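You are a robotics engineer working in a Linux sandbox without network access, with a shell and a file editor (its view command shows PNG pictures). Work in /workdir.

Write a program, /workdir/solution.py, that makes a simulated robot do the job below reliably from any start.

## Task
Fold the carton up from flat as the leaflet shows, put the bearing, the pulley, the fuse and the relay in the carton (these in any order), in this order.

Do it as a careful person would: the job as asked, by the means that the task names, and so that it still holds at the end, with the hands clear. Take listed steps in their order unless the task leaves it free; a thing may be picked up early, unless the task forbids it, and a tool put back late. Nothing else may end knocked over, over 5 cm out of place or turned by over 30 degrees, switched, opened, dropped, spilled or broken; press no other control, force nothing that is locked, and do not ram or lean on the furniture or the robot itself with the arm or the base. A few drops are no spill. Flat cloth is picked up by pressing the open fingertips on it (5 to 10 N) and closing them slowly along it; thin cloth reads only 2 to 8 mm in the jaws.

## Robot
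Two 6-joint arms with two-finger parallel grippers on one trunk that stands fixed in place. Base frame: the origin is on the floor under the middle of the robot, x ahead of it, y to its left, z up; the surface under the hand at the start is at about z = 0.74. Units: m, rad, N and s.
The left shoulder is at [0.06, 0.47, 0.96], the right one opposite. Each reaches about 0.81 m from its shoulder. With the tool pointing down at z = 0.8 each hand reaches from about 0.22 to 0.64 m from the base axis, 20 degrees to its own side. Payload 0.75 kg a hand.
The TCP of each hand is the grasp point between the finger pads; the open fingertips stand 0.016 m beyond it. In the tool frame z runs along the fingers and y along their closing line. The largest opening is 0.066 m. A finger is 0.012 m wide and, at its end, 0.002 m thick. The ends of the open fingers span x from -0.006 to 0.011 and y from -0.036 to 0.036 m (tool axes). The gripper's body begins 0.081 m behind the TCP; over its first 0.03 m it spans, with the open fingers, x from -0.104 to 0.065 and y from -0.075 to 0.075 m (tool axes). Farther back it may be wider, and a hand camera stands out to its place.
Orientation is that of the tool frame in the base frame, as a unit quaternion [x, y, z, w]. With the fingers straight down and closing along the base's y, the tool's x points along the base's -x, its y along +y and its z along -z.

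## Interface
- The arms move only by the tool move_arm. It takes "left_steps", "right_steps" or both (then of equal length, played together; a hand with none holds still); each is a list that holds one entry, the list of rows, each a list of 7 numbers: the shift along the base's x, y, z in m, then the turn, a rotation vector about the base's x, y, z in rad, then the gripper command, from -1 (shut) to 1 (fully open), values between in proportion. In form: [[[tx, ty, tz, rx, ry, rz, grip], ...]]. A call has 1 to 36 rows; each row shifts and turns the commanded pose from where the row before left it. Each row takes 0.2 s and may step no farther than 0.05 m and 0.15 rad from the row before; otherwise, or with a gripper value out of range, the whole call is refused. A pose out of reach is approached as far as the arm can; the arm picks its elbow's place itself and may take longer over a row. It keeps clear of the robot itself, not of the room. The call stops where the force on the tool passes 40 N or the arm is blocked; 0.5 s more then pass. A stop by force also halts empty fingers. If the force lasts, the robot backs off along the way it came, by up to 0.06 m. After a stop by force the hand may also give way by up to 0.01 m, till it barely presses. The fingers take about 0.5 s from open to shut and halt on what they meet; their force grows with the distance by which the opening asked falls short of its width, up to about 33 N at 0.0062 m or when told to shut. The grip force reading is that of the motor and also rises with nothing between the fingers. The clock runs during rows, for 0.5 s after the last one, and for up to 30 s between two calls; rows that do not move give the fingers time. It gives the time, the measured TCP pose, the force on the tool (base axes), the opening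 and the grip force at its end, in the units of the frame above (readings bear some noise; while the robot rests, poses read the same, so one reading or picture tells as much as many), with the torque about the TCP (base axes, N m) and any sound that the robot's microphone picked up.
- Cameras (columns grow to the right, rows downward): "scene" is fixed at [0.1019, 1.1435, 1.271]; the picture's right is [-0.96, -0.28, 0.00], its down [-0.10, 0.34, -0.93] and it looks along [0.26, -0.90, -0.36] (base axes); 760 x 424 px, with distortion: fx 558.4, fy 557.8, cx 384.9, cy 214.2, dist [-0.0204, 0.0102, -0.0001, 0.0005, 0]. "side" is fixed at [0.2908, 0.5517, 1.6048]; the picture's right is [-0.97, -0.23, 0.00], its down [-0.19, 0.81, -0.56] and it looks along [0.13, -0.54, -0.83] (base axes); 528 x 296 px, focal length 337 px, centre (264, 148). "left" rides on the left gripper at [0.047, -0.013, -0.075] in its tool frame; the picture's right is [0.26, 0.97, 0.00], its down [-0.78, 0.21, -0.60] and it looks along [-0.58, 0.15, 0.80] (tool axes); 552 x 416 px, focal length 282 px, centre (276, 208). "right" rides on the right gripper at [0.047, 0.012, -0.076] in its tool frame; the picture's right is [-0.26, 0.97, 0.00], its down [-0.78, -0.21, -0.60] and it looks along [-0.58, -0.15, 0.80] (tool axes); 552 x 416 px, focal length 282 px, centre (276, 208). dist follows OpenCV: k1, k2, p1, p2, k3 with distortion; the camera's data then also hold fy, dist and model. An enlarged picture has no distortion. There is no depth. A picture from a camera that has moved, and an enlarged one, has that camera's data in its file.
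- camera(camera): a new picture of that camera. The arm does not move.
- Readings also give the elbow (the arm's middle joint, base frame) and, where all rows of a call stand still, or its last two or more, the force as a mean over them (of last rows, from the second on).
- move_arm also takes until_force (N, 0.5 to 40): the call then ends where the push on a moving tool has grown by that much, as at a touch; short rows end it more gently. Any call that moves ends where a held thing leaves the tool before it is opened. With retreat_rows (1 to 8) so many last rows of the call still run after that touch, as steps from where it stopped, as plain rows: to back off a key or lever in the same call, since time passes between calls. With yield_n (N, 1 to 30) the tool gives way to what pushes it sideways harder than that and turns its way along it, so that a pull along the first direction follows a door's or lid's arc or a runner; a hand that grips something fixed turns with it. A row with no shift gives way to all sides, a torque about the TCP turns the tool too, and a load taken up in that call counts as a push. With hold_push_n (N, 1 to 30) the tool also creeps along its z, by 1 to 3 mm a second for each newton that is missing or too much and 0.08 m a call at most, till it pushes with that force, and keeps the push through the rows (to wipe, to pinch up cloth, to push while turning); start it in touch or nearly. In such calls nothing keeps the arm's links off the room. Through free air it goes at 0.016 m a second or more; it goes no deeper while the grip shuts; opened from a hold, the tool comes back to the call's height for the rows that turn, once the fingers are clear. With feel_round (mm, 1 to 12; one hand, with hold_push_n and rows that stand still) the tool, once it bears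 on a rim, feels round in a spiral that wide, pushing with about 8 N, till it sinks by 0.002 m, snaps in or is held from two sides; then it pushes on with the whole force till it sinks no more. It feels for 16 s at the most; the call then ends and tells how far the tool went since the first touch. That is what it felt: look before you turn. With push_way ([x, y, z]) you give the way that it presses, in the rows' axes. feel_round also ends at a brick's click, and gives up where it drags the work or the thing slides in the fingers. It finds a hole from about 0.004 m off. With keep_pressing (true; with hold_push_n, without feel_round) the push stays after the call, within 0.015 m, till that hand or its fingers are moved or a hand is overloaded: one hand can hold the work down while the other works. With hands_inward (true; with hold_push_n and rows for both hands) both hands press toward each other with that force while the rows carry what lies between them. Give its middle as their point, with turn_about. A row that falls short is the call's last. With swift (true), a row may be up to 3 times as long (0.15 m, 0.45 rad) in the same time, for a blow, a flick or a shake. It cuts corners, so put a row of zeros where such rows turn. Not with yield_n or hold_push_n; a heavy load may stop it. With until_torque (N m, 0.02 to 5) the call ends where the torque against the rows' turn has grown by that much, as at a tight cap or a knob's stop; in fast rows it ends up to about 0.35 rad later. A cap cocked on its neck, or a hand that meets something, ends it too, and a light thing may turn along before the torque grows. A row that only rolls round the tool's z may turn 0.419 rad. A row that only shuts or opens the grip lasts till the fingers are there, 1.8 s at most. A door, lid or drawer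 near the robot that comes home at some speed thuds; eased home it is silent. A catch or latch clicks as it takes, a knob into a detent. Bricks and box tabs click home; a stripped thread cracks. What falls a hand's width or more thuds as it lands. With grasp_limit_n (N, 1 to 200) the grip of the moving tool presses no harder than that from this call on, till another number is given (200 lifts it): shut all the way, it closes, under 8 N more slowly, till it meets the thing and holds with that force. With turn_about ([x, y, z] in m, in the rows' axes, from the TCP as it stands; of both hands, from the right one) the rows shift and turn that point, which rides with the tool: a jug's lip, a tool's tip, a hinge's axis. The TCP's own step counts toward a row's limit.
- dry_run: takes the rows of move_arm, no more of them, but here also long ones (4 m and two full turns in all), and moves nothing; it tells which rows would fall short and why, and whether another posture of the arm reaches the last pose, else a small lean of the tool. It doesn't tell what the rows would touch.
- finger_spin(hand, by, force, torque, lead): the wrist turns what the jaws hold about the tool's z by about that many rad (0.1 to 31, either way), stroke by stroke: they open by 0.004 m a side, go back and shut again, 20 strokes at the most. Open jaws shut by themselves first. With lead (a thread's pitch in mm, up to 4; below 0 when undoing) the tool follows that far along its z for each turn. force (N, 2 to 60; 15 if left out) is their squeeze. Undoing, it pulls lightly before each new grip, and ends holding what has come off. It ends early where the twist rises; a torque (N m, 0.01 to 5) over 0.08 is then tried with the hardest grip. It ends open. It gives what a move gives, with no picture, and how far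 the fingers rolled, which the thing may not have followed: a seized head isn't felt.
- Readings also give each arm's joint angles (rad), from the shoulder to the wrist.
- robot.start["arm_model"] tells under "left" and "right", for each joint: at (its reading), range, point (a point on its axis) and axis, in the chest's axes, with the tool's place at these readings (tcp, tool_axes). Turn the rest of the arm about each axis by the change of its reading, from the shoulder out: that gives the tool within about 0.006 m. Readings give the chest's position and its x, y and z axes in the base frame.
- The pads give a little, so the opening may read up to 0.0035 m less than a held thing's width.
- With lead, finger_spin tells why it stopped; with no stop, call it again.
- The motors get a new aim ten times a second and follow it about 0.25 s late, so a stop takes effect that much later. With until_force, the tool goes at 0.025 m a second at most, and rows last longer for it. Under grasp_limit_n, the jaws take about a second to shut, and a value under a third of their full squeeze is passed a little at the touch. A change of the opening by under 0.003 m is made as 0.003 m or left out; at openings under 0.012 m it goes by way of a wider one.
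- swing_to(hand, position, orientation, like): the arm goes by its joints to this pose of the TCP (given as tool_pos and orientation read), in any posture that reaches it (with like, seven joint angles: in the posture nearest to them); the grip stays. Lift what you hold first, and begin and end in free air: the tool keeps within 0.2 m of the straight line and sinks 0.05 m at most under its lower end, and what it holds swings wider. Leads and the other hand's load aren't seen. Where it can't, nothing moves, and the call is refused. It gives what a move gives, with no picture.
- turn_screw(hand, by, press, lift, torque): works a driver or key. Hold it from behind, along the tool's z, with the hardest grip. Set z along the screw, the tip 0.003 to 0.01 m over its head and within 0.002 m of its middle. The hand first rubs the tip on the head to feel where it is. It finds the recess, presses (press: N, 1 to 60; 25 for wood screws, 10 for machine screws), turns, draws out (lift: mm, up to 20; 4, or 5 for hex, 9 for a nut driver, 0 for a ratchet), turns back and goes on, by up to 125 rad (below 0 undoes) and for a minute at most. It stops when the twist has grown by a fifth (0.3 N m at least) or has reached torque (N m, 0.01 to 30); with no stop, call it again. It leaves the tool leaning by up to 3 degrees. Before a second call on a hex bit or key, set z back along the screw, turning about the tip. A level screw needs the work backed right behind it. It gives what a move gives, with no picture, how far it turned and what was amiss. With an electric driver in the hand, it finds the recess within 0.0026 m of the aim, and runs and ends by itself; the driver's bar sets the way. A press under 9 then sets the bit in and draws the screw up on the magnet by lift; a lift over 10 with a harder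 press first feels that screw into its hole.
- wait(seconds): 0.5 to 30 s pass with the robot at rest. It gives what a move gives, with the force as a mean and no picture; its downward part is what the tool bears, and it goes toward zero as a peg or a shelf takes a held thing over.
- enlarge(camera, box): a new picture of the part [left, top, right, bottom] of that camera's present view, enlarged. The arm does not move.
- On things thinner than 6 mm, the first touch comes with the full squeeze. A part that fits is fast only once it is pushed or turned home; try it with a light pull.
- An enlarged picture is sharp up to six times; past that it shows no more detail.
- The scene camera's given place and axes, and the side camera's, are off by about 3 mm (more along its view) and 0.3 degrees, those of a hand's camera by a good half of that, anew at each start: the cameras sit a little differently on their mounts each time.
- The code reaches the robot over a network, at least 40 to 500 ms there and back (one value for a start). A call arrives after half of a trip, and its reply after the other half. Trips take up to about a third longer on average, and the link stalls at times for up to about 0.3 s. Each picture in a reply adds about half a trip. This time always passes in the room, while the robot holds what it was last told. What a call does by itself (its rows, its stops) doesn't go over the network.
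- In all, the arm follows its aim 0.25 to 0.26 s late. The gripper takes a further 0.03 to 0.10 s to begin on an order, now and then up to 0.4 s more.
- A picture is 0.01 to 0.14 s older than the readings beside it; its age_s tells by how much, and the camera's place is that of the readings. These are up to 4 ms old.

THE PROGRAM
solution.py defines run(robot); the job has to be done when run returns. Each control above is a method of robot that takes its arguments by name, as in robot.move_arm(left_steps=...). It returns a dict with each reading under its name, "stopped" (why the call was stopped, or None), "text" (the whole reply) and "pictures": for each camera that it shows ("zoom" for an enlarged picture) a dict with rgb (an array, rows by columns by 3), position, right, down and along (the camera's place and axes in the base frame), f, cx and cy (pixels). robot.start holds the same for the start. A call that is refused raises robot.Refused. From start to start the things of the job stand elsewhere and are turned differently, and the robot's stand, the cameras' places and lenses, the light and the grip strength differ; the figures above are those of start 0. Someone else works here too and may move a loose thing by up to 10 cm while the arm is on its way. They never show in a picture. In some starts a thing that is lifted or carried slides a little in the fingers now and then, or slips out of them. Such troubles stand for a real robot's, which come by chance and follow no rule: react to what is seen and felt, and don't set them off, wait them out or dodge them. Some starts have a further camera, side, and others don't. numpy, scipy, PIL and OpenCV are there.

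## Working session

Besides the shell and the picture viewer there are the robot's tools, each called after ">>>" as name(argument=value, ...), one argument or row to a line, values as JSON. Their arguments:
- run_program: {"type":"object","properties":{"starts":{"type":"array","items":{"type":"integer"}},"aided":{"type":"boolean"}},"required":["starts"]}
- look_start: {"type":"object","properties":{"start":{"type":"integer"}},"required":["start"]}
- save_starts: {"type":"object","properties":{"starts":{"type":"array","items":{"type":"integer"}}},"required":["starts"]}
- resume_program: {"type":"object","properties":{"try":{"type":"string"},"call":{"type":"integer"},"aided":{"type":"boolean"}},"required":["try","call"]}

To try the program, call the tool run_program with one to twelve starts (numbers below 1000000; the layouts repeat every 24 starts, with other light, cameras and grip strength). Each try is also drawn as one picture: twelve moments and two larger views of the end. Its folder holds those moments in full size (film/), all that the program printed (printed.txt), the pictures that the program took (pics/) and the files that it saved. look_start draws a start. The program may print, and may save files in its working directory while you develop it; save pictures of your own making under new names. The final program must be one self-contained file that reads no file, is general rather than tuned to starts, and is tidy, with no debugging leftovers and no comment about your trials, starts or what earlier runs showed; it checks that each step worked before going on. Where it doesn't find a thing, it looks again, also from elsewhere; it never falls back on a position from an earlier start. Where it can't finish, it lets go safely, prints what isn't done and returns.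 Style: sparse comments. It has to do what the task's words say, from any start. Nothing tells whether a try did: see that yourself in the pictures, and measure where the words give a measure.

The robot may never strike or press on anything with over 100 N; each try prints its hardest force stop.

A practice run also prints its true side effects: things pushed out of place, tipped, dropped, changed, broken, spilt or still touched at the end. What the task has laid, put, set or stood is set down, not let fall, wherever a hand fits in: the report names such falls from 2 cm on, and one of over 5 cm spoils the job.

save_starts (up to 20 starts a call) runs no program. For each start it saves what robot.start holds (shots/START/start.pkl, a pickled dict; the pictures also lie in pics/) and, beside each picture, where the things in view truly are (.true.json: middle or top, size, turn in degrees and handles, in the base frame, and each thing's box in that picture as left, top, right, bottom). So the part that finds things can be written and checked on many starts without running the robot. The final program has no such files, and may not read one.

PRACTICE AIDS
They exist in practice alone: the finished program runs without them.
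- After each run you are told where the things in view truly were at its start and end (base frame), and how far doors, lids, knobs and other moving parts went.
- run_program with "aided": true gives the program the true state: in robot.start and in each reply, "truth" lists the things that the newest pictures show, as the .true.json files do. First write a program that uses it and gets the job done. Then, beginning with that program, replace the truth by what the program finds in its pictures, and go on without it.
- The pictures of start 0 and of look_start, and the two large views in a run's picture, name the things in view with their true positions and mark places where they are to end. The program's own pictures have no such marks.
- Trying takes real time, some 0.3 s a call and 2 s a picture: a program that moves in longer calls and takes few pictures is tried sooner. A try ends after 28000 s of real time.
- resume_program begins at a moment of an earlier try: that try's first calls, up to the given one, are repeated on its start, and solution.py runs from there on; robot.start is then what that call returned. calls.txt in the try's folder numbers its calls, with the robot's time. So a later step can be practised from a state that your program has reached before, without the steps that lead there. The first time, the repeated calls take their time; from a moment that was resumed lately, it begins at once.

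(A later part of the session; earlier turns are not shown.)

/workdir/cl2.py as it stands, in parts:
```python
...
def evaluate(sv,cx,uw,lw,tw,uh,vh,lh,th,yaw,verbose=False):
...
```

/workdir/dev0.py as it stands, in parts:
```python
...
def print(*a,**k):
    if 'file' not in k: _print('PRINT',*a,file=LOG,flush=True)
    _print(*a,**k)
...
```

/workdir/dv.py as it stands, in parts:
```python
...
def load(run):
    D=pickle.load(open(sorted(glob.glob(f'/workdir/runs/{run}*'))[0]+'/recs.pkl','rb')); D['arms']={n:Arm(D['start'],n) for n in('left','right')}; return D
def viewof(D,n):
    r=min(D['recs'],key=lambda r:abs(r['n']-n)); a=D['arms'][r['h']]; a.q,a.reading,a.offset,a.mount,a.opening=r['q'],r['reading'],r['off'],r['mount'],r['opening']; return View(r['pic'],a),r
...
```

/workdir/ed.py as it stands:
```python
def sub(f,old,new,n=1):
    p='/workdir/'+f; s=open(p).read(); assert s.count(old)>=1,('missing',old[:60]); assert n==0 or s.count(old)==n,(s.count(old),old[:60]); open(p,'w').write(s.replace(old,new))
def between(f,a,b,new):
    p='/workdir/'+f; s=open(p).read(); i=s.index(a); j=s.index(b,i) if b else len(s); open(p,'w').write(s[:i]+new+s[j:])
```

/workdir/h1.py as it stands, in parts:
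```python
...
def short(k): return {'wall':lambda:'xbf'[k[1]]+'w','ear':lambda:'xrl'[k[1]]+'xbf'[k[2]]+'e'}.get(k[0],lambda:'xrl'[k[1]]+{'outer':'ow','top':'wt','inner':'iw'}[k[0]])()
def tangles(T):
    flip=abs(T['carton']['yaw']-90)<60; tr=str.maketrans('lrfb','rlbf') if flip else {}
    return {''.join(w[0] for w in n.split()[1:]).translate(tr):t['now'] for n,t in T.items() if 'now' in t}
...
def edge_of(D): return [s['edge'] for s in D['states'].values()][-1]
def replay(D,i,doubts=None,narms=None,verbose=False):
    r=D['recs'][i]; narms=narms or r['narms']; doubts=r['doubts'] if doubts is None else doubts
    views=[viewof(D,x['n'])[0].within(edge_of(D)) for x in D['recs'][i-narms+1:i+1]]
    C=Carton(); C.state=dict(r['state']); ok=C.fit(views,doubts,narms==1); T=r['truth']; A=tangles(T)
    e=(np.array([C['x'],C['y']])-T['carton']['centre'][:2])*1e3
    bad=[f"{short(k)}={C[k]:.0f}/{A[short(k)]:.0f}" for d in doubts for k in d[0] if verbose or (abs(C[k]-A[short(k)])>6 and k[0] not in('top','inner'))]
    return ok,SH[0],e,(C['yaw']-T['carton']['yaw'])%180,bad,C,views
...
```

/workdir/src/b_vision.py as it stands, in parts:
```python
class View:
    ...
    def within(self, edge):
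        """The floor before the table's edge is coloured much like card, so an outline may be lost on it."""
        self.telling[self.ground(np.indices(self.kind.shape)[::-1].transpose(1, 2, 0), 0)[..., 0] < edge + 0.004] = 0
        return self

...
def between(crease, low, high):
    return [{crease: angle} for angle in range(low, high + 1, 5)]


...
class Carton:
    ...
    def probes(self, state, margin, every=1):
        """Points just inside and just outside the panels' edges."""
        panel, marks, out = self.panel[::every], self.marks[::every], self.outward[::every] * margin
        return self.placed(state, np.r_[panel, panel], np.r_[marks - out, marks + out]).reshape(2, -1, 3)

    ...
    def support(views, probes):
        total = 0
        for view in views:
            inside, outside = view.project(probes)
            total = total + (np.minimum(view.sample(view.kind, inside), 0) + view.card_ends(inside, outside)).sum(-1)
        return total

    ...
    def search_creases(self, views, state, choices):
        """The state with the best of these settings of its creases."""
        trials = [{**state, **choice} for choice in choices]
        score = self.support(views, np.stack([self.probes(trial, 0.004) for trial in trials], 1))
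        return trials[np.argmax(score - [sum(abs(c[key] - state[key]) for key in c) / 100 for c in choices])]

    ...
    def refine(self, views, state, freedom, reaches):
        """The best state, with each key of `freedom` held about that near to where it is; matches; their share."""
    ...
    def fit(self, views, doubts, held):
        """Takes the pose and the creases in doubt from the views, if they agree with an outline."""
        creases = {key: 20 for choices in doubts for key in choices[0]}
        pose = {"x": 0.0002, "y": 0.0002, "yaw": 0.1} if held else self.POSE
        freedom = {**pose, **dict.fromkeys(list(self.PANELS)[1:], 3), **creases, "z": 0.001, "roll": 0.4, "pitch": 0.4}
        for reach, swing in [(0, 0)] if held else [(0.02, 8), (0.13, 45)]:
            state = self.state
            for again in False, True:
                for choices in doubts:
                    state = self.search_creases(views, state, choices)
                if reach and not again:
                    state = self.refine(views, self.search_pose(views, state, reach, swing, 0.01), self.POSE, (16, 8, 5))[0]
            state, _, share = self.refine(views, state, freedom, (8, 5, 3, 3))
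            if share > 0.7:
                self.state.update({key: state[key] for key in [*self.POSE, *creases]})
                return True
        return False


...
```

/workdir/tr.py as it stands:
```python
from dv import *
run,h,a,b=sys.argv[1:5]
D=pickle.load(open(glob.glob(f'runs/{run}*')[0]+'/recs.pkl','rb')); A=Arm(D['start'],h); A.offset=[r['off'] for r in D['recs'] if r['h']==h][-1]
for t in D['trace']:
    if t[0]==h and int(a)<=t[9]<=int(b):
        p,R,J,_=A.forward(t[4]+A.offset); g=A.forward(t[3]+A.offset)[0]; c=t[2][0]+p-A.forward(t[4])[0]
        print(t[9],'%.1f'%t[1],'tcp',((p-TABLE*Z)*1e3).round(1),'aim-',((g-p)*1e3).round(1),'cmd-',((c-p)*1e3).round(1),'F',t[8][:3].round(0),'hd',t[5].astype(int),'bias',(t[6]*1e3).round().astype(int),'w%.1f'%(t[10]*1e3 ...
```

```bash
cd /workdir && cat > cl3.py <<'EOF'
from cl2 import *
for a in [(-40,36,(8,14),72,45,30,-4,0),(-40,36,(8,14),72,45,32,-4,0),(-35,36,(8,14),67,45,34,-4,0),(-35,36,(8,14),67,45,34,-8,0),(-35,36,(8,16),67,45,34,-8,0)]: evaluate(-1,.457,*a)
for a in [(55,36,(8,14),-23,-35,28,0,0),(50,36,(8,14),-18,-35,30,0,0),(50,36,(8,14),-18,-35,32,0,0),(45,36,(8,14),-13,-35,34,0,0),(45,36,(8,16),-13,-35,30,0,0),(40,36,(8,16),-8,-35,30,0,0)]: evaluate(1,.39,*a)
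EOF
python3 cl3.py; sed 's/, / /g' runs/055_start21/log.txt | grep -B14 'overfold_wall' | cut -c1-150
```

```text
(-1, 0.457, -40, 36, (8, 14), 72, 45, 30, -4, 0) hands 25 115 lump fing-1 | holder-card 8 166 rail ('ear', -1, -1) | worker-card 53 166 cam ('ear', 1, -1) | reach w0.512 h0.518
(-1, 0.457, -40, 36, (8, 14), 72, 45, 32, -4, 0) hands 28 166 lump lump | holder-card 7 166 rail ('ear', -1, -1) | worker-card 53 166 cam ('ear', 1, -1) | reach w0.512 h0.515
(-1, 0.457, -35, 36, (8, 14), 67, 45, 34, -4, 0) hands 28 166 lump lump | holder-card 6 166 rail ('ear', -1, -1) | worker-card 48 166 cam ('ear', 1, -1) | reach w0.508 h0.514
(-1, 0.457, -35, 36, (8, 14), 67, 45, 34, -8, 0) hands 19 166 lump lump | holder-card -1 166 rail ('ear', -1, -1) | worker-card 48 166 cam ('ear', 1, -1) | reach w0.508 h0.503
(-1, 0.457, -35, 36, (8, 16), 67, 45, 34, -8, 0) hands 23 166 lump lump | holder-card -1 166 rail ('ear', -1, -1) | worker-card 48 166 cam ('ear', 1, -1) | reach w0.504 h0.503
(1, 0.39, 55, 36, (8, 14), -23, -35, 28, 0, 0) hands 21 115 lump fing-1 | holder-card 10 130 rail ('wall', -1) | worker-card -1 166 rail ('ear', -1, 1) | reach w0.544 h0.493
(1, 0.39, 50, 36, (8, 14), -18, -35, 30, 0, 0) hands 25 115 lump fing-1 | holder-card 8 130 rail ('wall', -1) | worker-card -1 166 cam ('ear', -1, 1) | reach w0.547 h0.484
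(1, 0.39, 50, 36, (8, 14), -18, -35, 32, 0, 0) hands 28 166 lump lump | holder-card 5 130 rail ('wall', -1) | worker-card -1 166 cam ('ear', -1, 1) | reach w0.547 h0.479
(1, 0.39, 45, 36, (8, 14), -13, -35, 34, 0, 0) hands 28 166 lump lump | holder-card 3 130 rail ('wall', -1) | worker-card -1 166 cam ('ear', -1, 1) | reach w0.549 h0.470
(1, 0.39, 45, 36, (8, 16), -13, -35, 30, 0, 0) hands 27 115 lump fing-1 | holder-card 8 130 rail ('wall', -1) | worker-card -1 166 cam ('ear', -1, 1) | reach w0.549 h0.480
(1, 0.39, 40, 36, (8, 16), -8, -35, 30, 0, 0) hands 27 115 lump fing-1 | holder-card 8 130 rail ('wall', -1) | worker-card -1 166 cam ('ear', -1, 1) | reach w0.552 h0.476
139 look r [442 -14] -1.3 z0.3 q0.98 n184 | c=[439 -10] -1 
    [-40 -131 7] at [-38 -132 7] w66 [-5 -9 4] 18 
    [-40 -125 23] at [-41 -123 25] w60 [-5 1 -9] 14 fw=31 rfe=10
    [-40 -116 34] at [-41 -119 31] w55 [-6 1 -10] 15 fw=38
    [-40 -105 42] at [-42 -108 41] w50 [-8 -2 -6] 14 fw=52
    [-40 -86 48] at [-42 -84 51] w46 [-12 -8 3] 14 fw=79
    [-40 -71 50] at [-41 -70 52] w46 [-11 -6 4] 12 fw=94
    [-40 -59 47] at [-40 -60 48] w46 [-12 -7 7] 14 fw=107
    [-40 -49 41] at [-40 -49 41] w46 [-11 -6 6] 13 fw=124 rfe=0
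    [-40 -41 35] at [-37 -48 28] w46 [-13 -8 13] 13 fw=137 lfe=-4 rfe=-3
    [-40 -36 29] at [-37 -44 24] w46 [-16 -16 24] 14 fw=145 lfe=-21 rfe=-22
    [-40 -33 23] at [-39 -39 21] w46 [-17 -17 27] 12 fw=152 lfe=-43 rfe=-43
    [-40 -31 18] at [-40 -35 16] w46 [-17 -18 28] 12 fw=161 lfe=-76 rfe=-76
    [-40 -100 48] at [-40 -101 46] w45 [7 10 -5] 15 fw=85 lfe=-36 rfe=-36
153 overfold_wall right -1 -40  | 
--
196 look l [395 -3] 0.5 z0.3 q0.85 n210 | c=[393 0] 1 
    [80 129 10] at [81 129 11] w66 [13 -8 -6] 18 bw=20
    [80 125 20] at [81 123 23] w64 [15 -5 -6] 15 bw=32
    [80 116 32] at [81 114 34] w56 [16 -6 -7] 15 bw=47 lfe=-35
    [80 105 41] at [81 103 42] w50 [17 -7 -4] 15 bw=60
    [80 86 48] at [81 87 49] w46 [15 -6 -4] 16 bw=78
    [80 71 50] at [81 71 50] w46 [14 -4 -2] 17 bw=96
    [80 59 47] at [81 63 49] w46 [13 -4 -1] 17 bw=105
    [80 49 41] at [81 51 44] w46 [10 -3 -1] 12 bw=122 rbe=0
    [80 41 35] at [81 42 36] w45 [8 -1 8] 15 bw=136
    [80 36 29] at [80 42 29] w45 [5 0 23] 13 bw=143 lbe=-15 rbe=-16
    [80 33 23] at [80 39 25] w45 [8 -2 22] 14 bw=149 lbe=-35 rbe=-35
    [80 31 18] at [80 36 19] w46 [9 -3 22] 14 bw=159 lbe=-65 rbe=-70
    [80 100 48] at [81 99 48] w44 [-9 5 2] 14 bw=84 lbe=-30 rbe=-32
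210 overfold_wall left 1 80  | 
```

```bash
cd /workdir && cat > cl3.py <<'EOF'
from cl2 import *
for a in [(-40,32,(8,14),75,45,30,-4,0),(-40,33,(8,15),78,45,30,-4,0),(-40,33,(8,15),78,45,30,-8,0),(-40,33,(8,15),78,45,30,0,0)]: evaluate(-1,.457,*a)
for a in [(80,32,(8,14),-45,-35,30,0,0),(80,33,(8,15),-42,-35,30,0,0)]: evaluate(1,.39,*a)
EOF
python3 cl3.py; for r in 054_start19:264 055_start8:254 055_start5:317; do n=${r#*:}; d=${r%:*}; sed 's/, / /g' runs/$d/log.txt | grep -B9 -A12 "^STOP $n" | cut -c1-150;  python3 tr.py $d right $((n-4)) $n | cut -c1-110; done
```

```text
(-1, 0.457, -40, 32, (8, 14), 75, 45, 30, -4, 0) hands 22 130 lump fing-1 | holder-card 9 166 rail ('ear', -1, -1) | worker-card 59 166 cam ('ear', 1, -1) | reach w0.521 h0.517
(-1, 0.457, -40, 33, (8, 15), 78, 45, 30, -4, 0) hands 26 130 lump fing-1 | holder-card 10 166 rail ('ear', -1, -1) | worker-card 58 166 cam ('ear', 1, -1) | reach w0.516 h0.515
(-1, 0.457, -40, 33, (8, 15), 78, 45, 30, -8, 0) hands 20 166 lump lump | holder-card 2 166 rail ('ear', -1, -1) | worker-card 58 166 cam ('ear', 1, -1) | reach w0.516 h0.503
(-1, 0.457, -40, 33, (8, 15), 78, 45, 30, 0, 0) hands 30 130 lump fing-1 | holder-card 18 166 rail ('ear', -1, -1) | worker-card 58 166 cam ('ear', 1, -1) | reach w0.516 h0.527
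(1, 0.39, 80, 32, (8, 14), -45, -35, 30, 0, 0) hands 22 115 lump fing-1 | holder-card 8 130 rail ('wall', -1) | worker-card -1 166 fing1 ('ear', -1, 1) | reach w0.537 h0.506
(1, 0.39, 80, 33, (8, 15), -42, -35, 30, 0, 0) hands 26 115 lump fing-1 | holder-card 8 130 rail ('wall', -1) | worker-card -1 166 fing1 ('ear', -1, 1) | reach w0.535 h0.503
254 push_wall left -1 100  | 
    [85 76 43] at [89 82 46] w0 [15 -9 -5] 17 bw=92 lbe=88 low=34
    [85 100 43] at [87 99 43] w0 [-10 7 1] 16 bw=85 lbe=79
257 push_wall left 1 100  | 
    [100 0 86] at [100 -2 87] w66 [-5 6 4] 19 bw=80 fw=86 lbe=92 lfe=90 liw=3 low=90 lwt=36
    [79 0 70] at [77 1 73] w55 [-6 6 5] 18 bw=81 fw=85 lbe=95 liw=11 lwt=64
    [77 0 53] at [78 0 51] w49 [-4 4 4] 16 bw=86 fw=86 lbe=90 liw=12 low=89 lwt=94
    [75 0 35] at [76 -1 34] w49 [-6 5 6] 15 liw=28 lwt=99
    [87 0 16] at [87 0 16] w36 [-5 6 3] 16 liw=55 lwt=97
STOP 264 stopped in row 4 (right hand): the force on the tool passed its limit at 40 N (the readings are from after the stop); the commanded pose is n
PRINT Trying to roll the left end over: stopped in row 4 (right hand): the force on the tool passed its limit at 40 N (the readings are from after the
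271 look lr [394 -3] 1.3 z0.2 q0.93 n475 low=59 lwt=106 liw=40 | c=[400 -5] 1 bw=86 fw=86 lbe=90 lfe=90 liw=101 low=90 lwt=78 rbe=78 rfe=80
271 look lr [394 -3] 1.3 z0.2 q0.92 n476 | c=[400 -5] 1 
  press r z4.7 F[2 0 16] r0.48
276 look l [395 -2] 1.5 z0.1 q0.89 n197 | c=[401 -4] 1 
276 look l [395 -2] 1.5 z0.0 q0.95 n214 low=96 lwt=85 liw=95 | c=[401 -4] 1 bw=86 fw=86 lbe=90 lfe=90 liw=101 low=90 lwt=78 rbe=78 rfe=80
276 look l [395 -2] 1.5 z0.0 q0.95 n214 low=96 lwt=85 liw=95 | c=[401 -4] 1 bw=86 fw=86 lbe=90 lfe=90 liw=101 low=90 lwt=78 rbe=78 rfe=80
    [85 -76 43] at [83 -79 44] w0 [-13 13 8] 15 fw=91
    [85 -100 43] at [81 -99 42] w0 [6 -7 -4] 17 
279 push_wall left -1 100  | 
    [85 76 43] at [88 83 46] w0 [15 -8 -3] 16 bw=91 liw=100 lwt=80
    [85 100 43] at [85 100 43] w0 [-11 7 2] 14 
260 443.0 tcp [389.4 -54.3  20.2] aim- [2.5 0.7 0.1] cmd- [-4.3  1.3 -1.2] F [-5. -6. 17.] hd [ 1  1  1  1 -1 
261 444.9 tcp [389.4 -54.2  20.2] aim- [2.6 0.6 0.1] cmd- [-2.8 -1.  -2. ] F [-2. -2. 16.] hd [ 1  1  1  1 -1 
262 445.8 tcp [389.4 -54.2  20.2] aim- [2.5 0.6 0.1] cmd- [-2.9 -1.  -2. ] F [-1. -1. 15.] hd [ 1  1  1  1 -1 
263 447.0 tcp [389.5 -54.3  20.2] aim- [2.5 0.7 0.1] cmd- [-2.9 -0.9 -2. ] F [-2. -2. 17.] hd [ 1  1  1  1 -1 
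264 448.4 tcp [391.5 -55.4  21.5] aim- [ 0.4  1.8 -1.2] cmd- [-5.   0.2 -3.3] F [-1. -1.  2.] hd [ 1  1  1  1 
244 push_wall left -1 100  | 
    [85 76 43] at [88 81 45] w0 [17 -8 -3] 17 bw=92 lbe=88 low=34
    [85 100 43] at [87 98 40] w0 [-12 8 2] 16 bw=85 lbe=79
247 push_wall left 1 100  | 
    [100 0 86] at [99 -1 85] w66 [-7 6 3] 17 bw=80 fw=81 lbe=91 lfe=91 liw=5 low=90 lwt=37
    [79 0 70] at [80 2 72] w54 [-6 6 5] 17 bw=81 lbe=97 lfe=97 liw=12 low=91 lwt=61
    [77 0 53] at [80 2 50] w49 [-5 6 4] 16 bw=84 fw=84 lbe=92 lfe=92 liw=25 low=89 lwt=84
    [75 0 35] at [76 -4 31] w49 [-6 5 5] 15 bw=86 fw=86 lbe=91 lfe=90 liw=28 low=90 lwt=99
    [87 0 16] at [86 -4 14] w36 [-7 6 5] 16 lbe=90 liw=51
STOP 254 stopped in row 4 (right hand): the force on the tool passed its limit at 40 N (the readings are from after the stop); the commanded pose is n
PRINT Trying to roll the left end over: stopped in row 4 (right hand): the force on the tool passed its limit at 40 N (the readings are from after the
261 look lr [399 5] 0.7 z0.1 q0.96 n455 low=86 lwt=84 liw=40 | c=[406 7] 1 bw=86 fw=86 lbe=90 lfe=90 liw=102 low=90 lwt=78 rbe=79 rfe=79
261 look lr [399 5] 0.7 z0.2 q0.95 n455 | c=[406 7] 1 
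  press r z5.0 F[-2 -4 16] r0.48
265 look l [399 7] 0.9 z-0.1 q0.98 n190 | c=[407 7] 1 
265 look l [399 7] 0.9 z-0.1 q0.98 n190 low=90 lwt=85 liw=95 | c=[407 7] 1 bw=86 fw=86 lbe=90 lfe=90 liw=102 low=90 lwt=78 rbe=79 rfe=79
265 look l [399 7] 0.9 z-0.1 q0.98 n190 low=90 lwt=85 liw=95 | c=[407 7] 1 bw=86 fw=86 lbe=90 lfe=90 liw=102 low=90 lwt=78 rbe=79 rfe=79
    [85 -76 43] at [84 -80 41] w0 [-12 10 8] 13 fw=91 liw=101
    [85 -100 43] at [82 -100 39] w0 [5 -9 -5] 15 
268 push_wall left -1 100  | 
    [85 76 43] at [90 85 43] w0 [16 -8 -2] 16 bw=91 liw=100 lwt=79
    [85 100 43] at [85 99 38] w0 [-12 7 2] 13 
250 410.0 tcp [394.6 -46.6  21. ] aim- [ 1.5 -0.1 -0.2] cmd- [-2.8 -1.6 -4.3] F [-5. -6. 15.] hd [ 1  1  1  1 
251 411.9 tcp [394.5 -46.6  20.9] aim- [ 1.5 -0.1 -0.1] cmd- [-1.3 -3.8 -5. ] F [-4. -3. 16.] hd [ 1  1  1  1 
252 412.9 tcp [394.6 -46.6  20.9] aim- [ 1.4 -0.1 -0.1] cmd- [-1.4 -3.8 -5. ] F [-3. -2. 15.] hd [ 1  1  1  1 
253 413.8 tcp [394.6 -46.7  20.9] aim- [ 1.4 -0.  -0.1] cmd- [-1.4 -3.7 -5. ] F [-3. -2. 16.] hd [ 1  1  1  1 
254 415.1 tcp [397.5 -47.8  22.5] aim- [-1.5  1.  -1.6] cmd- [-4.3 -2.5 -6.6] F [4. 4. 0.] hd [ 1  1  1  1 -1 
    [238 0 0] at [237 -4 0] w66 [-4 10 3] 23 
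    [234 0 27] at [234 -3 25] w66 [-2 9 -6] 23 liw=8 low=4 lwt=8
    [228 0 39] at [230 -3 37] w66 [0 8 -5] 19 liw=10 low=7 lwt=11
    [217 0 52] at [207 -10 48] w66 [0 1 -6] 18 low=0 liw=0 lwt=0
    [197 0 57] at [187 -8 58] w66 [-8 6 1] 18 
    [258 0 38] at [257 2 40] w66 [8 -4 -4] 17 
312 lift_flap left  | 
314 look l [396 -1] -1.0 z0.8 q1.00 n147 low=-1 lwt=8 liw=-7 | c=[395 -9] -2 bw=76 fw=78 lbe=78 lfe=82 rbe=80 rfe=79
  plant [246 -4 0] ground 0.5 F 16
STOP 317 stopped in row 2 (right hand): the force on the tool passed its limit at 40 N (the readings are from after the stop); the commanded pose is n
PRINT Trying to roll the left end over: stopped in row 2 (right hand): the force on the tool passed its limit at 40 N (the readings are from after the
324 look lr [396 -4] -1.3 z0.8 q0.99 n335 low=-1 lwt=4 liw=-4 | c=[396 -11] -2 bw=76 fw=78 lbe=78 lfe=82 rbe=80 rfe=79
324 look lr [396 -4] -1.3 z0.8 q0.99 n335 | c=[396 -11] -2 
  press r z6.3 F[-6 -7 17] r0.47
328 look l [398 -2] -0.8 z0.7 q0.97 n147 | c=[397 -10] -2 
328 look l [398 -2] -0.8 z0.8 q0.97 n147 low=-1 lwt=8 liw=-6 | c=[397 -10] -2 bw=76 fw=78 lbe=78 lfe=82 rbe=80 rfe=79
  plant [246 -3 0] ground 0.4 F 18
    [238 0 0] at [238 -2 0] w66 [-8 14 12] 18 
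    [234 0 26] at [235 -1 25] w66 [1 7 -5] 16 liw=7 low=5 lwt=7
    [228 0 39] at [231 -1 37] w66 [1 8 -4] 16 liw=10 low=7 lwt=11
    [217 0 52] at [209 -12 47] w66 [1 1 -6] 16 low=0 liw=0 lwt=0
    [197 0 57] at [188 -9 57] w66 [-8 7 1] 14 
313 544.4 tcp [390.4 -53.   22.1] aim- [ 2.4 -0.1  0.2] cmd- [-3.1 -6.4 -9.8] F [-2. -0. 18.] hd [ 1  1  1  1 
315 549.5 tcp [390.4 -53.   22.1] aim- [ 2.4 -0.1  0.2] cmd- [-3.1 -6.4 -9.8] F [-1. -1. 17.] hd [ 1  1  1  1 
316 550.7 tcp [390.5 -52.8  22.1] aim- [ 2.3 -0.3  0.2] cmd- [-3.2 -6.6 -9.8] F [-0. -0. 16.] hd [ 1  1  1  1 
317 551.9 tcp [390.4 -52.   22.7] aim- [ 2.4 -1.  -0.4] cmd- [-9.4  3.3 -6.5] F [ 2.  3. -0.] hd [ 1  1  1  1 
```

```bash
cd /workdir && sed 's/, / /g' runs/054_start19/log.txt | grep -A36 "^STOP 264" | tail -26 | cut -c1-150; for d in runs/055*; do echo $d; sed 's/, / /g' $d/log.txt | grep -E 'rock|TXT.*click' | cut -c4-100 | awk '/rock/{n++} {printf "%s | ", $0} /click/{print ""}' | sed 's/ rock //g' | cut -c1-330; done; python3 tr.py 054_start19 left 262 265 | cut -c1-110
```

```text
    [85 76 43] at [88 83 46] w0 [15 -8 -3] 16 bw=91 liw=100 lwt=80
    [85 100 43] at [85 100 43] w0 [-11 7 2] 14 
282 push_wall left 1 100  | 
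    [100 0 86] at [95 -2 87] w66 [-6 5 4] 14 
  TXT 285 heard: click click
    [79 0 70] at [76 -2 70] w54 [-6 5 4] 13 bw=90 liw=99
    [77 0 53] at [78 -3 47] w51 [-7 6 2] 13 
    [75 0 35] at [77 -4 29] w48 [-7 6 3] 14 
    [87 0 16] at [89 0 14] w36 [-8 9 1] 15 
    rock [112 16] lean 6 w9.0 [7 -5 -3] lwt=81
    rock [113 15] lean -5 w8.8 [-8 13 8] 
    rock [105 16] lean -5 w32.8 [-6 6 2] liw=98
    rock [104 18] lean -1 w32.8 [9 -10 -5] 
292 roll_end left  | 
295 look lr [395 -5] 1.5 z-0.4 q0.93 n458 low=82 lwt=86 liw=37 | c=[401 -6] 2 bw=90 fw=91 lbe=90 lfe=90 liw=98 low=90 lwt=81 rbe=78 rfe=80
  seat [-113 -3 62] [-4 3 24] liw=86 lwt=93
    [113 0 80] at [113 1 82] w0 [0 0 -5]  
301 seat_end left  | 
== 301 roll the right end over
304 look lr [395 -4] 1.5 z0.4 q0.93 n481 row=-0 rwt=5 riw=-4 | c=[401 -6] 2 bw=90 fw=91 lbe=90 lfe=90 liw=86 low=90 lwt=93 rbe=78 rfe=80
304 look lr [395 -4] 1.5 z0.3 q0.93 n480 | c=[401 -6] 2 
  press l z6.2 F[-4 7 16] r0.48
308 look r [393 -5] 2.1 z0.5 q0.80 n199 | c=[401 -6] 2 
308 look r [393 -5] 2.1 z0.1 q0.93 n226 row=1 rwt=6 riw=-6 | c=[401 -6] 2 bw=90 fw=91 lbe=90 lfe=90 liw=86 low=90 lwt=93 rbe=78 rfe=80
  plant [245 -5 0] ground 0.0 F 16
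    [238 0 0] at [236 -5 0] w66 [-10 -13 7] 13 
runs/055_start0
[112 21] lean 8 w10.4 [6 -2 1] liw=109 lwt=70 | XT 275 heard: click click | 
[113 20] lean -4 w8.7 [-10 15 10] liw=101 lwt=80 | [113 19] lean -8 w9.7 [-11 17 10]  | [104 16] lean -8 w32.7 [-7 7 1] bw=87 fw=87 liw=100 | [102 20] lean 1 w32.7 [9 -11 -4] bw=88 fw=88 liw=99 | [112 19] lean 8 w10.1 [7 2 3] riw=110 rwt=70 | XT 331 heard: click click | 
[113 18] lean -3 w8.6 [-12 -16 13] riw=100 rwt=80 | [113 17] lean -7 w9.3 [-12 -17 12] riw=99 rwt=81 | [103 14] lean -7 w33.4 [-6 -6 0] riw=98 | [102 18] lean 1 w33.4 [9 10 -5]  | 
runs/055_start15
[110 18] lean 8 w12.1 [6 -2 0] lbe=90 lfe=90 liw=105 lwt=70 | [109 16] lean -2 w15.8 [-6 10 3] liw=106 | [110 17] lean 8 w9.9 [10 -7 -3] liw=111 lwt=68 | XT 281 heard: click click | 
[112 16] lean -4 w8.6 [-7 11 6] liw=101 lwt=80 | [112 15] lean -8 w9.5 [-10 14 9] liw=100 | [103 14] lean -8 w33.4 [-7 8 1] bw=87 fw=87 liw=99 | [104 17] lean 1 w33.4 [10 -9 -5]  | [111 20] lean 8 w12.3 [8 3 1] riw=104 rwt=70 | [111 17] lean -2 w16.5 [-8 -10 2] riw=105 | [112 17] lean 8 w9.9 [12 8 -4] lwt=91 riw=111 rwt=69 | XT 
[113 16] lean -4 w8.8 [-11 -14 9] riw=100 rwt=80 | [113 16] lean -8 w9.7 [-13 -16 8]  | [104 14] lean -8 w32.8 [-6 -5 1] riw=99 | [104 18] lean 1 w32.8 [11 10 -4]  | 
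runs/055_start21
[111 18] lean 7 w9.5 [5 -2 -2] liw=111 low=90 lwt=69 rbe=78 | XT 275 heard: click click | 
[112 18] lean -5 w8.8 [-10 12 12] liw=100 lwt=80 | [112 17] lean -8 w10.1 [-10 15 10]  | [106 14] lean -9 w33.3 [-3 3 1] bw=87 fw=87 liw=99 | [105 17] lean -1 w33.3 [9 -10 -5]  | [111 19] lean 7 w9.5 [7 4 2] riw=111 row=90 rwt=69 | XT 321 heard: click click | 
[112 18] lean -5 w8.8 [-10 -13 11] riw=101 rwt=80 | [111 18] lean -8 w9.8 [-10 -14 9] riw=100 | [107 14] lean -9 w32.9 [-6 -7 1] lwt=92 riw=99 | [107 17] lean -0 w32.9 [9 10 -6]  | 
runs/055_start3
[112 14] lean 7 w9.2 [10 -7 -4] liw=112 lwt=68 | XT 266 heard: click click | 
[113 14] lean -5 w8.6 [-10 14 9] liw=101 lwt=80 | [113 14] lean -8 w9.7 [-10 15 7] liw=100 | [108 11] lean -9 w32.8 [-4 5 1] bw=87 liw=99 | [106 16] lean -0 w32.8 [10 -10 -5] fw=88 | [113 17] lean 7 w9.2 [8 5 -1] riw=111 rwt=69 | XT 313 heard: click click | 
[113 16] lean -5 w8.7 [-11 -15 10] riw=100 rwt=80 | [114 16] lean -9 w9.9 [-12 -16 8] rwt=81 | [107 14] lean -9 w33.0 [-7 -9 1] riw=98 | [105 17] lean -1 w33.0 [9 9 -6]  | 
runs/055_start5
[112 15] lean 7 w9.1 [9 -7 -4] lbe=90 liw=112 lwt=68 rbe=79 | XT 370 heard: click click | 
[113 14] lean -5 w8.6 [-10 13 11] liw=101 lwt=80 | [113 14] lean -8 w9.8 [-9 14 7] liw=100 | [106 14] lean -9 w32.8 [-5 6 3] bw=87 fw=87 liw=99 | [106 15] lean -0 w32.8 [9 -10 -5]  | [114 19] lean 8 w11.4 [6 1 1] riw=107 rwt=70 | [113 18] lean -2 w15.7 [-8 -11 3] riw=109 | [114 18] lean 8 w9.4 [10 4 -2] riw=111 rwt=69 | XT 417 h
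[115 17] lean -4 w8.6 [-10 -14 8] riw=101 rwt=80 | [115 17] lean -8 w9.6 [-10 -17 8] riw=100 | [105 17] lean -8 w32.6 [-8 -10 2] riw=99 | [104 19] lean 1 w32.6 [9 9 -5]  | 
runs/055_start8
XT 274 heard: click click | 
[113 11] lean 7 w9.2 [7 -4 -6] lwt=81 | [114 11] lean -5 w8.5 [-8 13 5] lwt=82 | [106 10] lean -5 w32.6 [-6 6 1] liw=98 lwt=81 | [104 15] lean -0 w32.6 [10 -9 -5]  | [113 19] lean 8 w11.1 [4 -1 0] riw=107 rwt=70 | [112 18] lean -3 w16.6 [-9 -12 6] riw=97 row=89 rwt=74 | [113 18] lean 8 w9.6 [9 4 0] riw=111 row=90 rwt=69 | XT 327
[114 17] lean -4 w8.9 [-9 -14 10] riw=100 rwt=80 | [114 16] lean -8 w10.0 [-9 -17 6]  | [105 14] lean -8 w32.9 [-7 -8 0] riw=99 | [103 18] lean 1 w32.9 [8 10 -5]  | 
262 445.8 tcp [393.  100.5  46.6] aim- [ 1.1 -0.9  1.6] cmd- [ 3.8 -3.4  6.4] F [-6.  5.  6.] hd [ 1  1 -1 -1 
263 447.0 tcp [394.  103.2  33.6] aim- [ 0.  -0.3  0.1] cmd- [ 4.7 -4.6  9.2] F [-5.  6.  3.] hd [ 1  1 -1 -1 
264 448.4 tcp [397.3 110.6  37.1] aim- [-3.3 -5.1 -3.5] cmd- [  4.7 -10.8  20.1] F [-6.  9.  1.] hd [-1 -1  1 
265 449.8 tcp [397.9 108.6  68.6] aim- [-0.8  1.8 -1.5] cmd- [ 7.9 -5.2 25.6] F [-0.  0. -6.] hd [-1 -1 -1  1 
```

```bash
cd /workdir && for d in runs/054* runs/055*; do echo "## $d"; sed 's/, / /g' $d/log.txt | awk '/plant \[24/{p=1; s=""; n=0; printf "g%s ", $6; next} p&&/ at /{n++; if(n>=1&&n<=4){sub(/.* at /,""); sub(/w66 /,""); gsub(/[lr](iw|ow|wt)=/,""); gsub(/ [a-z]+=[0-9]+/,""); printf "%s | ", $0}} /lift_flap/{p=0; print $3}' | cut -c1-200; done
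```

```text
## runs/054_start19
g1.2 [237 -3 0] [-8 14 7] 17  | [234 -2 24] [-2 9 -6] 18 8 4 8 | [230 -2 36] [0 7 -4] 21 11 6 12 | [221 -2 47] [0 7 -4] 18 15 5 24 | left
g0.0 [236 -5 0] [-10 -13 7] 13  | [232 -4 27] [-2 -9 -5] 14 9 4 9 | [228 -4 38] [0 -8 -5] 14 12 7 12 | [218 -3 49] [0 -6 -2] 14 15 5 26 | right
## runs/055_start0
g1.7 [239 -1 0] [-11 16 13] 14  | [236 -1 22] [-1 8 -6] 15 7 4 8 | [232 -1 34] [-2 9 -4] 15 11 6 12 | [217 -3 45] [0 6 -5] 19 14 14 17 | left
g-0.2 [238 -2 0] [-10 -15 8] 15  | [234 0 25] [-1 -8 -6] 16 8 4 9 | [230 0 35] [0 -8 -4] 16 12 6 12 | [216 -3 47] [0 -6 -5] 16 14 14 16 | right
## runs/055_start15
g-0.7 [236 -4 0] [-11 14 9] 19  | [233 -3 22] [-2 8 -5] 19 6 4 7 | [229 -3 34] [0 8 -6] 15 11 6 11 | [219 -3 47] [-1 7 -3] 15 16 4 25 | left
g-0.3 [238 -5 0] [-6 -11 8] 15  | [235 -3 24] [0 -8 -6] 15 8 4 9 | [231 -3 35] [0 -8 -5] 17 11 6 12 | [221 -3 45] [1 -6 -5] 16 14 10 20 | right
## runs/055_start21
g0.7 [238 -2 0] [-8 14 5] 16  | [234 -1 25] [-1 9 -5] 17 9 3 9 | [229 -1 37] [-1 8 -5] 17 13 6 13 | [217 -1 49] [1 7 -3] 15 16 33 0 | left
g0.9 [239 -4 0] [-7 -14 16] 7  | [233 -2 26] [0 -8 -5] 12 8 4 9 | [230 -2 37] [1 -8 -6] 13 12 7 12 | [219 -2 48] [1 -6 -3] 12 15 4 28 | right
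## runs/055_start3
g-0.6 [237 -4 0] [-11 14 8] 19  | [234 -4 24] [-3 8 -6] 19 7 4 7 | [230 -4 35] [-2 8 -5] 21 11 6 11 | [223 -4 47] [-2 8 -4] 19 15 7 19 | left
g-0.6 [239 -4 0] [-10 -14 5] 22  | [235 -3 25] [-3 -9 -6] 24 9 3 9 | [231 -3 36] [-2 -8 -5] 23 13 5 13 | [220 -3 48] [-1 -6 -4] 22 15 3 30 | right
## runs/055_start5
g0.4 [236 -1 0] [-10 13 6] 18  | [234 0 24] [1 7 -6] 19 6 5 7 | [230 0 36] [1 6 -5] 17 10 7 10 | [207 -8 48] [0 0 -6] 18 0 0 0 | left
g0.4 [236 -2 1] [-9 13 6] 16  | [234 -2 24] [-1 7 -6] 14 6 5 6 | [230 -2 36] [0 7 -4] 15 10 7 11 | [208 -9 47] [0 0 -7] 15 0 0 0 | left
g0.7 [236 -2 0] [-5 11 5] 12  | [233 -2 25] [0 7 -7] 15 7 5 7 | [228 -1 38] [0 7 -4] 14 10 8 11 | [208 -10 48] [2 -1 -7] 15 0 0 0 | left
g0.5 [237 -2 0] [-7 12 6] 22 | [234 -2 27] [1 8 -4] 20 8 5 8 | [230 -2 37] [0 8 -4] 21 10 8 11 | [208 -10 48] [0 0 -6] 21 0 0 0 | left
g0.5 [237 -4 0] [-4 10 3] 23  | [234 -3 25] [-2 9 -6] 23 8 4 8 | [230 -3 37] [0 8 -5] 19 10 7 11 | [207 -10 48] [0 1 -6] 18 0 0 0 | left
g0.5 40 N (the readings are from after the stop); the commanded pose is now the measured one | 40 N (the readings are from after the stop). | g0.4 [238 -2 0] [-8 14 12] 18  | [235 -1 25] [1 7 -5] 16 7
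g0.7 [239 -3 0] [-7 12 8] 16  | [235 -3 25] [-1 10 -5] 12 8 4 8 | [232 -2 35] [0 8 -5] 11 11 6 11 | [223 -3 47] [0 8 -4] 9 15 5 24 | left
g1.0 [241 -2 0] [-10 -15 10] 12  | [238 -1 23] [-3 -11 -5] 14 8 3 9 | [233 -1 35] [-3 -10 -4] 14 13 4 14 | [218 -1 49] [-2 -6 -3] 15 16 37 0 | right
## runs/055_start8
g0.2 [239 -3 0] [-9 15 9] 16  | [236 -3 23] [-2 10 -6] 17 8 4 8 | [231 -3 35] [-1 9 -6] 17 12 6 12 | [221 -3 47] [0 7 -3] 18 16 3 27 | left
g0.0 [239 -2 0] [-10 -16 10] 18  | [236 -1 23] [-2 -11 -4] 18 8 3 8 | [232 -1 34] [0 -9 -3] 18 13 4 13 | [219 -1 48] [0 -6 -4] 21 17 34 0 | right
```

```bash
cd /workdir && sed 's/, / /g' runs/055_start15/log.txt | grep -B9 -A14 "^STOP 223" | cut -c1-170; python3 tr.py 055_start15 right 221 224 | cut -c1-110; sed 's/, / /g' runs/055_start5/log.txt | grep -A32 "== .* fold the left ears" | head -40 | grep -v '^    ' | cut -c1-170
```

```text
211 fold_ear left -1  | 
    [144 36 38] at [143 36 38] w0 [11 -7 -5] 21 bw=82 lbe=79
213 fold_ear left 1  | 
216 look lr [423 0] 0.2 z0.6 q0.96 n377 lfe=81 lbe=82 | c=[427 -4] 0 bw=82 fw=81 lbe=79 lfe=80 rbe=-32 rfe=-36
== 216 fold the right ears in
216 look lr [423 0] 0.1 z0.4 q0.95 n371 rfe=-6 rbe=-32 fw=79 bw=81 | c=[427 -4] 0 bw=82 fw=81 lbe=79 lfe=80 rbe=-32 rfe=-36
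216 look lr [423 0] 0.1 z0.4 q0.95 n371 | c=[427 -4] 0 
  press l z2.7 F[-9 10 17] r0.50
221 look r [424 -2] 0.1 z0.2 q0.99 n142 | c=[427 -5] 0 
STOP 223 stopped in row 6 (right hand): the force on the tool passed its limit at 40 N (the readings are from after the stop); the commanded pose is now the measured one
PRINT Trying to fold the right ears in: stopped in row 6 (right hand): the force on the tool passed its limit at 40 N (the readings are from after the stop).
230 look lr [432 2] 1.8 z0.3 q0.95 n409 rfe=-11 rbe=-31 fw=76 bw=81 | c=[436 -2] 1 bw=82 fw=76 lbe=79 lfe=79 rbe=-31 rfe=-12
230 look lr [432 2] 1.8 z0.3 q0.96 n408 | c=[436 -2] 1 
  press l z2.7 F[-6 7 16] r0.50
235 look r [435 0] 1.6 z0.3 q0.97 n153 | c=[438 -3] 1 
    [144 -41 43] at [146 -43 43] w0 [9 7 -4] 18 fw=77 rfe=80
237 fold_ear right -1  | 
    [144 38 39] at [146 36 39] w0 [11 8 -5] 18 bw=78 rbe=78
239 fold_ear right 1  | 
242 look lr [434 1] 1.8 z0.3 q0.97 n338 rfe=83 rbe=81 | c=[438 -3] 1 bw=78 fw=77 lbe=79 lfe=79 rbe=78 rfe=80
== 242 roll the left end over
242 look lr [434 1] 1.8 z0.3 q0.96 n337 low=-1 lwt=9 liw=-7 | c=[438 -3] 1 bw=78 fw=77 lbe=79 lfe=79 rbe=78 rfe=80
242 look lr [434 1] 1.8 z0.3 q0.96 n336 | c=[438 -3] 1 
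  press r z4.3 F[-1 -3 17] r0.51
222 350.5 tcp [ 303.8 -159.4   44.3] aim- [ 5.3 -0.6 -0.6] cmd- [ 5.7 -1.   3.5] F [-8. -7. 14.] hd [ 1  1  1 
223 352.4 tcp [ 321.7 -158.9   52.6] aim- [63.5 12.1  5.6] cmd- [69.5 12.  22.8] F [ 4.  3. -1.] hd [-1 -1  1 
224 353.8 tcp [ 319.9 -170.4   82. ] aim- [ 3.2  4.3 -0.3] cmd- [ 6.6  3.5 12.7] F [ 3.  3. -5.] hd [-1 -1  1 
== 189 fold the left ears in
189 look lr [390 -2] -0.6 z1.3 q0.95 n453 lfe=-37 lbe=-29 fw=88 bw=84 | c=[390 -9] -1 bw=85 fw=86 lbe=-30 lfe=-37 rbe=-33 rfe=-37
189 look lr [390 -2] -0.6 z1.3 q0.95 n453 | c=[390 -9] -1 
  press r z6.4 F[-3 -4 20] r0.47
195 look l [390 -1] -0.6 z0.9 q0.96 n219 | c=[390 -8] -1 
197 fold_ear left -1  | 
199 fold_ear left 1  | 
202 look lr [391 -3] -1.4 z1.1 q0.96 n379 lfe=49 lbe=82 | c=[391 -10] -2 bw=83 fw=80 lbe=78 lfe=80 rbe=-33 rfe=-37
PRINT Trying to fold the left ears in: an ear still stands out.
207 look lr [391 -3] -1.4 z0.8 q0.95 n382 lfe=46 lbe=84 fw=89 bw=81 | c=[391 -10] -2 bw=83 fw=80 lbe=78 lfe=80 rbe=-33 rfe=-37
207 look lr [391 -3] -1.4 z0.8 q0.95 n381 | c=[391 -10] -2 
  press r z6.3 F[-4 -5 15] r0.47
211 look l [391 -2] -1.5 z0.8 q0.95 n208 | c=[392 -9] -2 
214 push_wall left -1 78  | 
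216 fold_ear left -1  | 
219 look lr [391 -2] -1.4 z1.0 q0.94 n381 lfe=42 lbe=84 | c=[392 -9] -2 bw=83 fw=75 lbe=78 lfe=81 rbe=-33 rfe=-37
PRINT Trying to fold the left ears in: an ear still stands out.
224 look lr [391 -3] -1.4 z0.7 q0.93 n389 lfe=50 lbe=85 fw=81 bw=81 | c=[392 -9] -2 bw=83 fw=75 lbe=78 lfe=81 rbe=-33 rfe=-37
224 look lr [391 -3] -1.4 z0.7 q0.93 n389 | c=[392 -9] -2 
  press r z6.5 F[-6 -8 15] r0.47
228 look l [391 -2] -1.5 z0.8 q0.96 n210 | c=[392 -9] -2 
230 fold_ear left -1  | 
233 look lr [392 -2] -1.3 z1.0 q0.96 n402 lfe=68 lbe=84 | c=[392 -9] -2 bw=83 fw=75 lbe=78 lfe=82 rbe=-33 rfe=-37
== 233 fold the right ears in
233 look lr [392 -2] -1.4 z1.0 q0.97 n406 rfe=-24 rbe=-32 fw=75 bw=81 | c=[392 -9] -2 bw=83 fw=75 lbe=78 lfe=82 rbe=-33 rfe=-37
233 look lr [392 -2] -1.4 z1.0 q0.96 n406 | c=[392 -9] -2 
  press l z6.3 F[-2 3 16] r0.48
```

```bash
cd /workdir && python3 - <<'EOF'
from ed import *
sub('src/b_vision.py','''        pose = {"x": 0.0002, "y": 0.0002, "yaw": 0.1} if held else self.POSE
        freedom = {**pose, **dict.fromkeys(list(self.PANELS)[1:], 3), **creases, "z": 0.001, "roll": 0.4, "pitch": 0.4}
        for reach, swing in [(0, 0)] if held else [(0.02, 8), (0.13, 45)]:
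            state = self.state
''','''        slack = {**dict.fromkeys(list(self.PANELS)[1:], 3), **creases, "z": 0.001, "roll": 0.4, "pitch": 0.4}
        for reach, swing in [(0, 0)] * held + [(0.02, 8), (0.13, 45)]:
            state, pose = self.state, self.POSE if reach else {"x": 0.0004, "y": 0.0004, "yaw": 0.2}
''')
sub('src/b_vision.py','state, _, share = self.refine(views, state, freedom, (8, 5, 3, 3))','state, _, share = self.refine(views, state, {**pose, **slack}, (8, 5, 3, 3))')
sub('src/b_vision.py','for key in c) / 100 for c in choices])]','for key in c) / 25 for c in choices])]')
EOF
cat > h2.py <<'EOF'
from h1 import *
for run,lo in ('055_start3',94),('055_start21',97):
    D=load(run)
    for i,r in enumerate(D['recs']):
        if lo<r['n']<lo+10 and 'doubts' not in r and r['h']=='right':
            ok,q,e,y,bad,C,v=replay(D,i,[between(('ear',1,-1),0,45)],1,True); print(run,r['n'],ok,'%.2f'%q,e,bad)
EOF
python3 h2.py; python3 h1.py 054_start19 055_start0 055_start3 055_start5 055_start15 055_start21 055_start8
```

```text
055_start3 96 True 0.86 [-3.47 -0.87] ['rfe=16/15']
055_start3 98 True 0.73 [-5.81 -2.3 ] ['rfe=16/15']
055_start21 99 True 0.85 [ 2.66 -2.6 ] ['rfe=6/6']
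055_start21 101 True 0.84 [ 2.33 -2.92] ['rfe=6/6']
054_start19 36 [-5.9  2. ] 106/1 q0.80 e1  | 146/2 q0.85 e1  | 271/2 q0.80 e0  | 295/2 q0.93 e1 low=82/90 | 319/1 q0.89 e3  | 329/1 q0.85 e4  | 343/2 q0.94 e1 row=80/90
055_start0 34 [-4.9  0.7] 117/1 q0.79 e2  | 156/2 q0.84 e1  | 191/1 q0.77 e1  | 197/1 q0.70 e3  | 281/2 q0.93 e0 low=83/90 | 295/1 q0.84 e2  | 305/1 q0.83 e0  | 315/1 q0.81 e1 row=20/38 | 323/1 q0.84 e1  | 337/2 q0.94 e0 row=81/90 | 417/1 q0.92 e2 
055_start3 35 [-4.2 -0.3] 87/1 q0.78 e1  | 104/2 q0.81 e1  | 131/1 q0.90 e2  | 252/1 q0.85 e1  | 286/1 q0.91 e3  | 305/1 q0.81 e1  | 319/2 q0.94 e1 row=80/90
055_start5 50 [-0.5  7.1] 154/1 q0.80 e1  | 172/1 q0.73 e4  | 202/2 q0.96 e1 lfe=49/80 | 219/2 q0.94 e1 lfe=42/81 lbe=84/78 | 261/1 q0.99 e2  | 271/1 q0.97 e2  | 281/1 q0.94 e2  | 356/1 q0.82 e1  | 388/1 q0.84 e2  | 399/1 q0.78 e4 row=7/-0 | 407/1 q0.89 e4  | 423/2 q0.94 e1 row=81/90
055_start15 37 [-4.2  4.2] 94/1 q0.80 e2  | 113/1 q0.80 e1  | 160/1 q0.88 e2  | 301/1 q0.85 e3  | 311/1 q0.86 e2  | 319/1 q0.93 e2  | 335/2 q0.93 e2  | 366/1 q0.91 e3  | 398/1 q0.84 e5  | 416/1 q0.93 e3 
055_start21 35 [ 1.9 -2.6] 78/2 q0.81 e1  | 86/2 q0.82 e0  | 90/1 q0.80 e1  | 139/1 q0.79 e2  | 177/1 q0.81 e0  | 196/1 q0.73 e4  | 281/2 q0.94 e0 low=81/90 | 313/1 q0.86 e2 
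055_start8 34 [-7.3 -2.2] 297/1 q0.88 e3  | 317/1 q0.85 e1 
```

```bash
cd /workdir && cat > h2.py <<'EOF'
from h1 import *
for run,ns in ('055_start5',(202,219)),('055_start15',(216,)),('055_start8',None),('055_start0',None):
  D=load(run); seen=set()
  for i,r in enumerate(D['recs']):
    if 'doubts' in r and any(list(d[0])[0][0]=='ear' and len(d)==27 for d in r['doubts']) and (ns is None or r['n'] in ns):
        views=[viewof(D,x['n'])[0].within(edge_of(D)) for x in D['recs'][i-1:i+1]]; A=tangles(r['truth'])
        ok,q,e,y,bad,C,v=replay(D,i)
        for su in SIDES:
          for sv in SIDES[:1]:
            k=('ear',su,sv); s=C.support(views,np.stack([C.probes({**C.state,k:a},0.004) for a in range(-45,90,10)],1))
            print(run,r['n'],short(k),'true %.0f'%A[short(k)],(s-s.max()).astype(int))
EOF
python3 h2.py
```

```text
055_start5 202 lfe true 80 [-14 -18 -19 -24 -36 -18  -9  -5   0  -1  -5  -8 -10 -11]
055_start5 202 rfe true -37 [ -1   0  -1  -4 -18 -14 -14 -16 -18 -16 -17 -19 -17 -15]
055_start5 219 lfe true 81 [-14 -11 -15 -22 -30 -15  -5   0   0   0  -8  -6  -7  -8]
055_start5 219 rfe true -37 [  0  -2  -1  -6 -22 -13 -12 -16 -17 -16 -18 -18 -18 -15]
```

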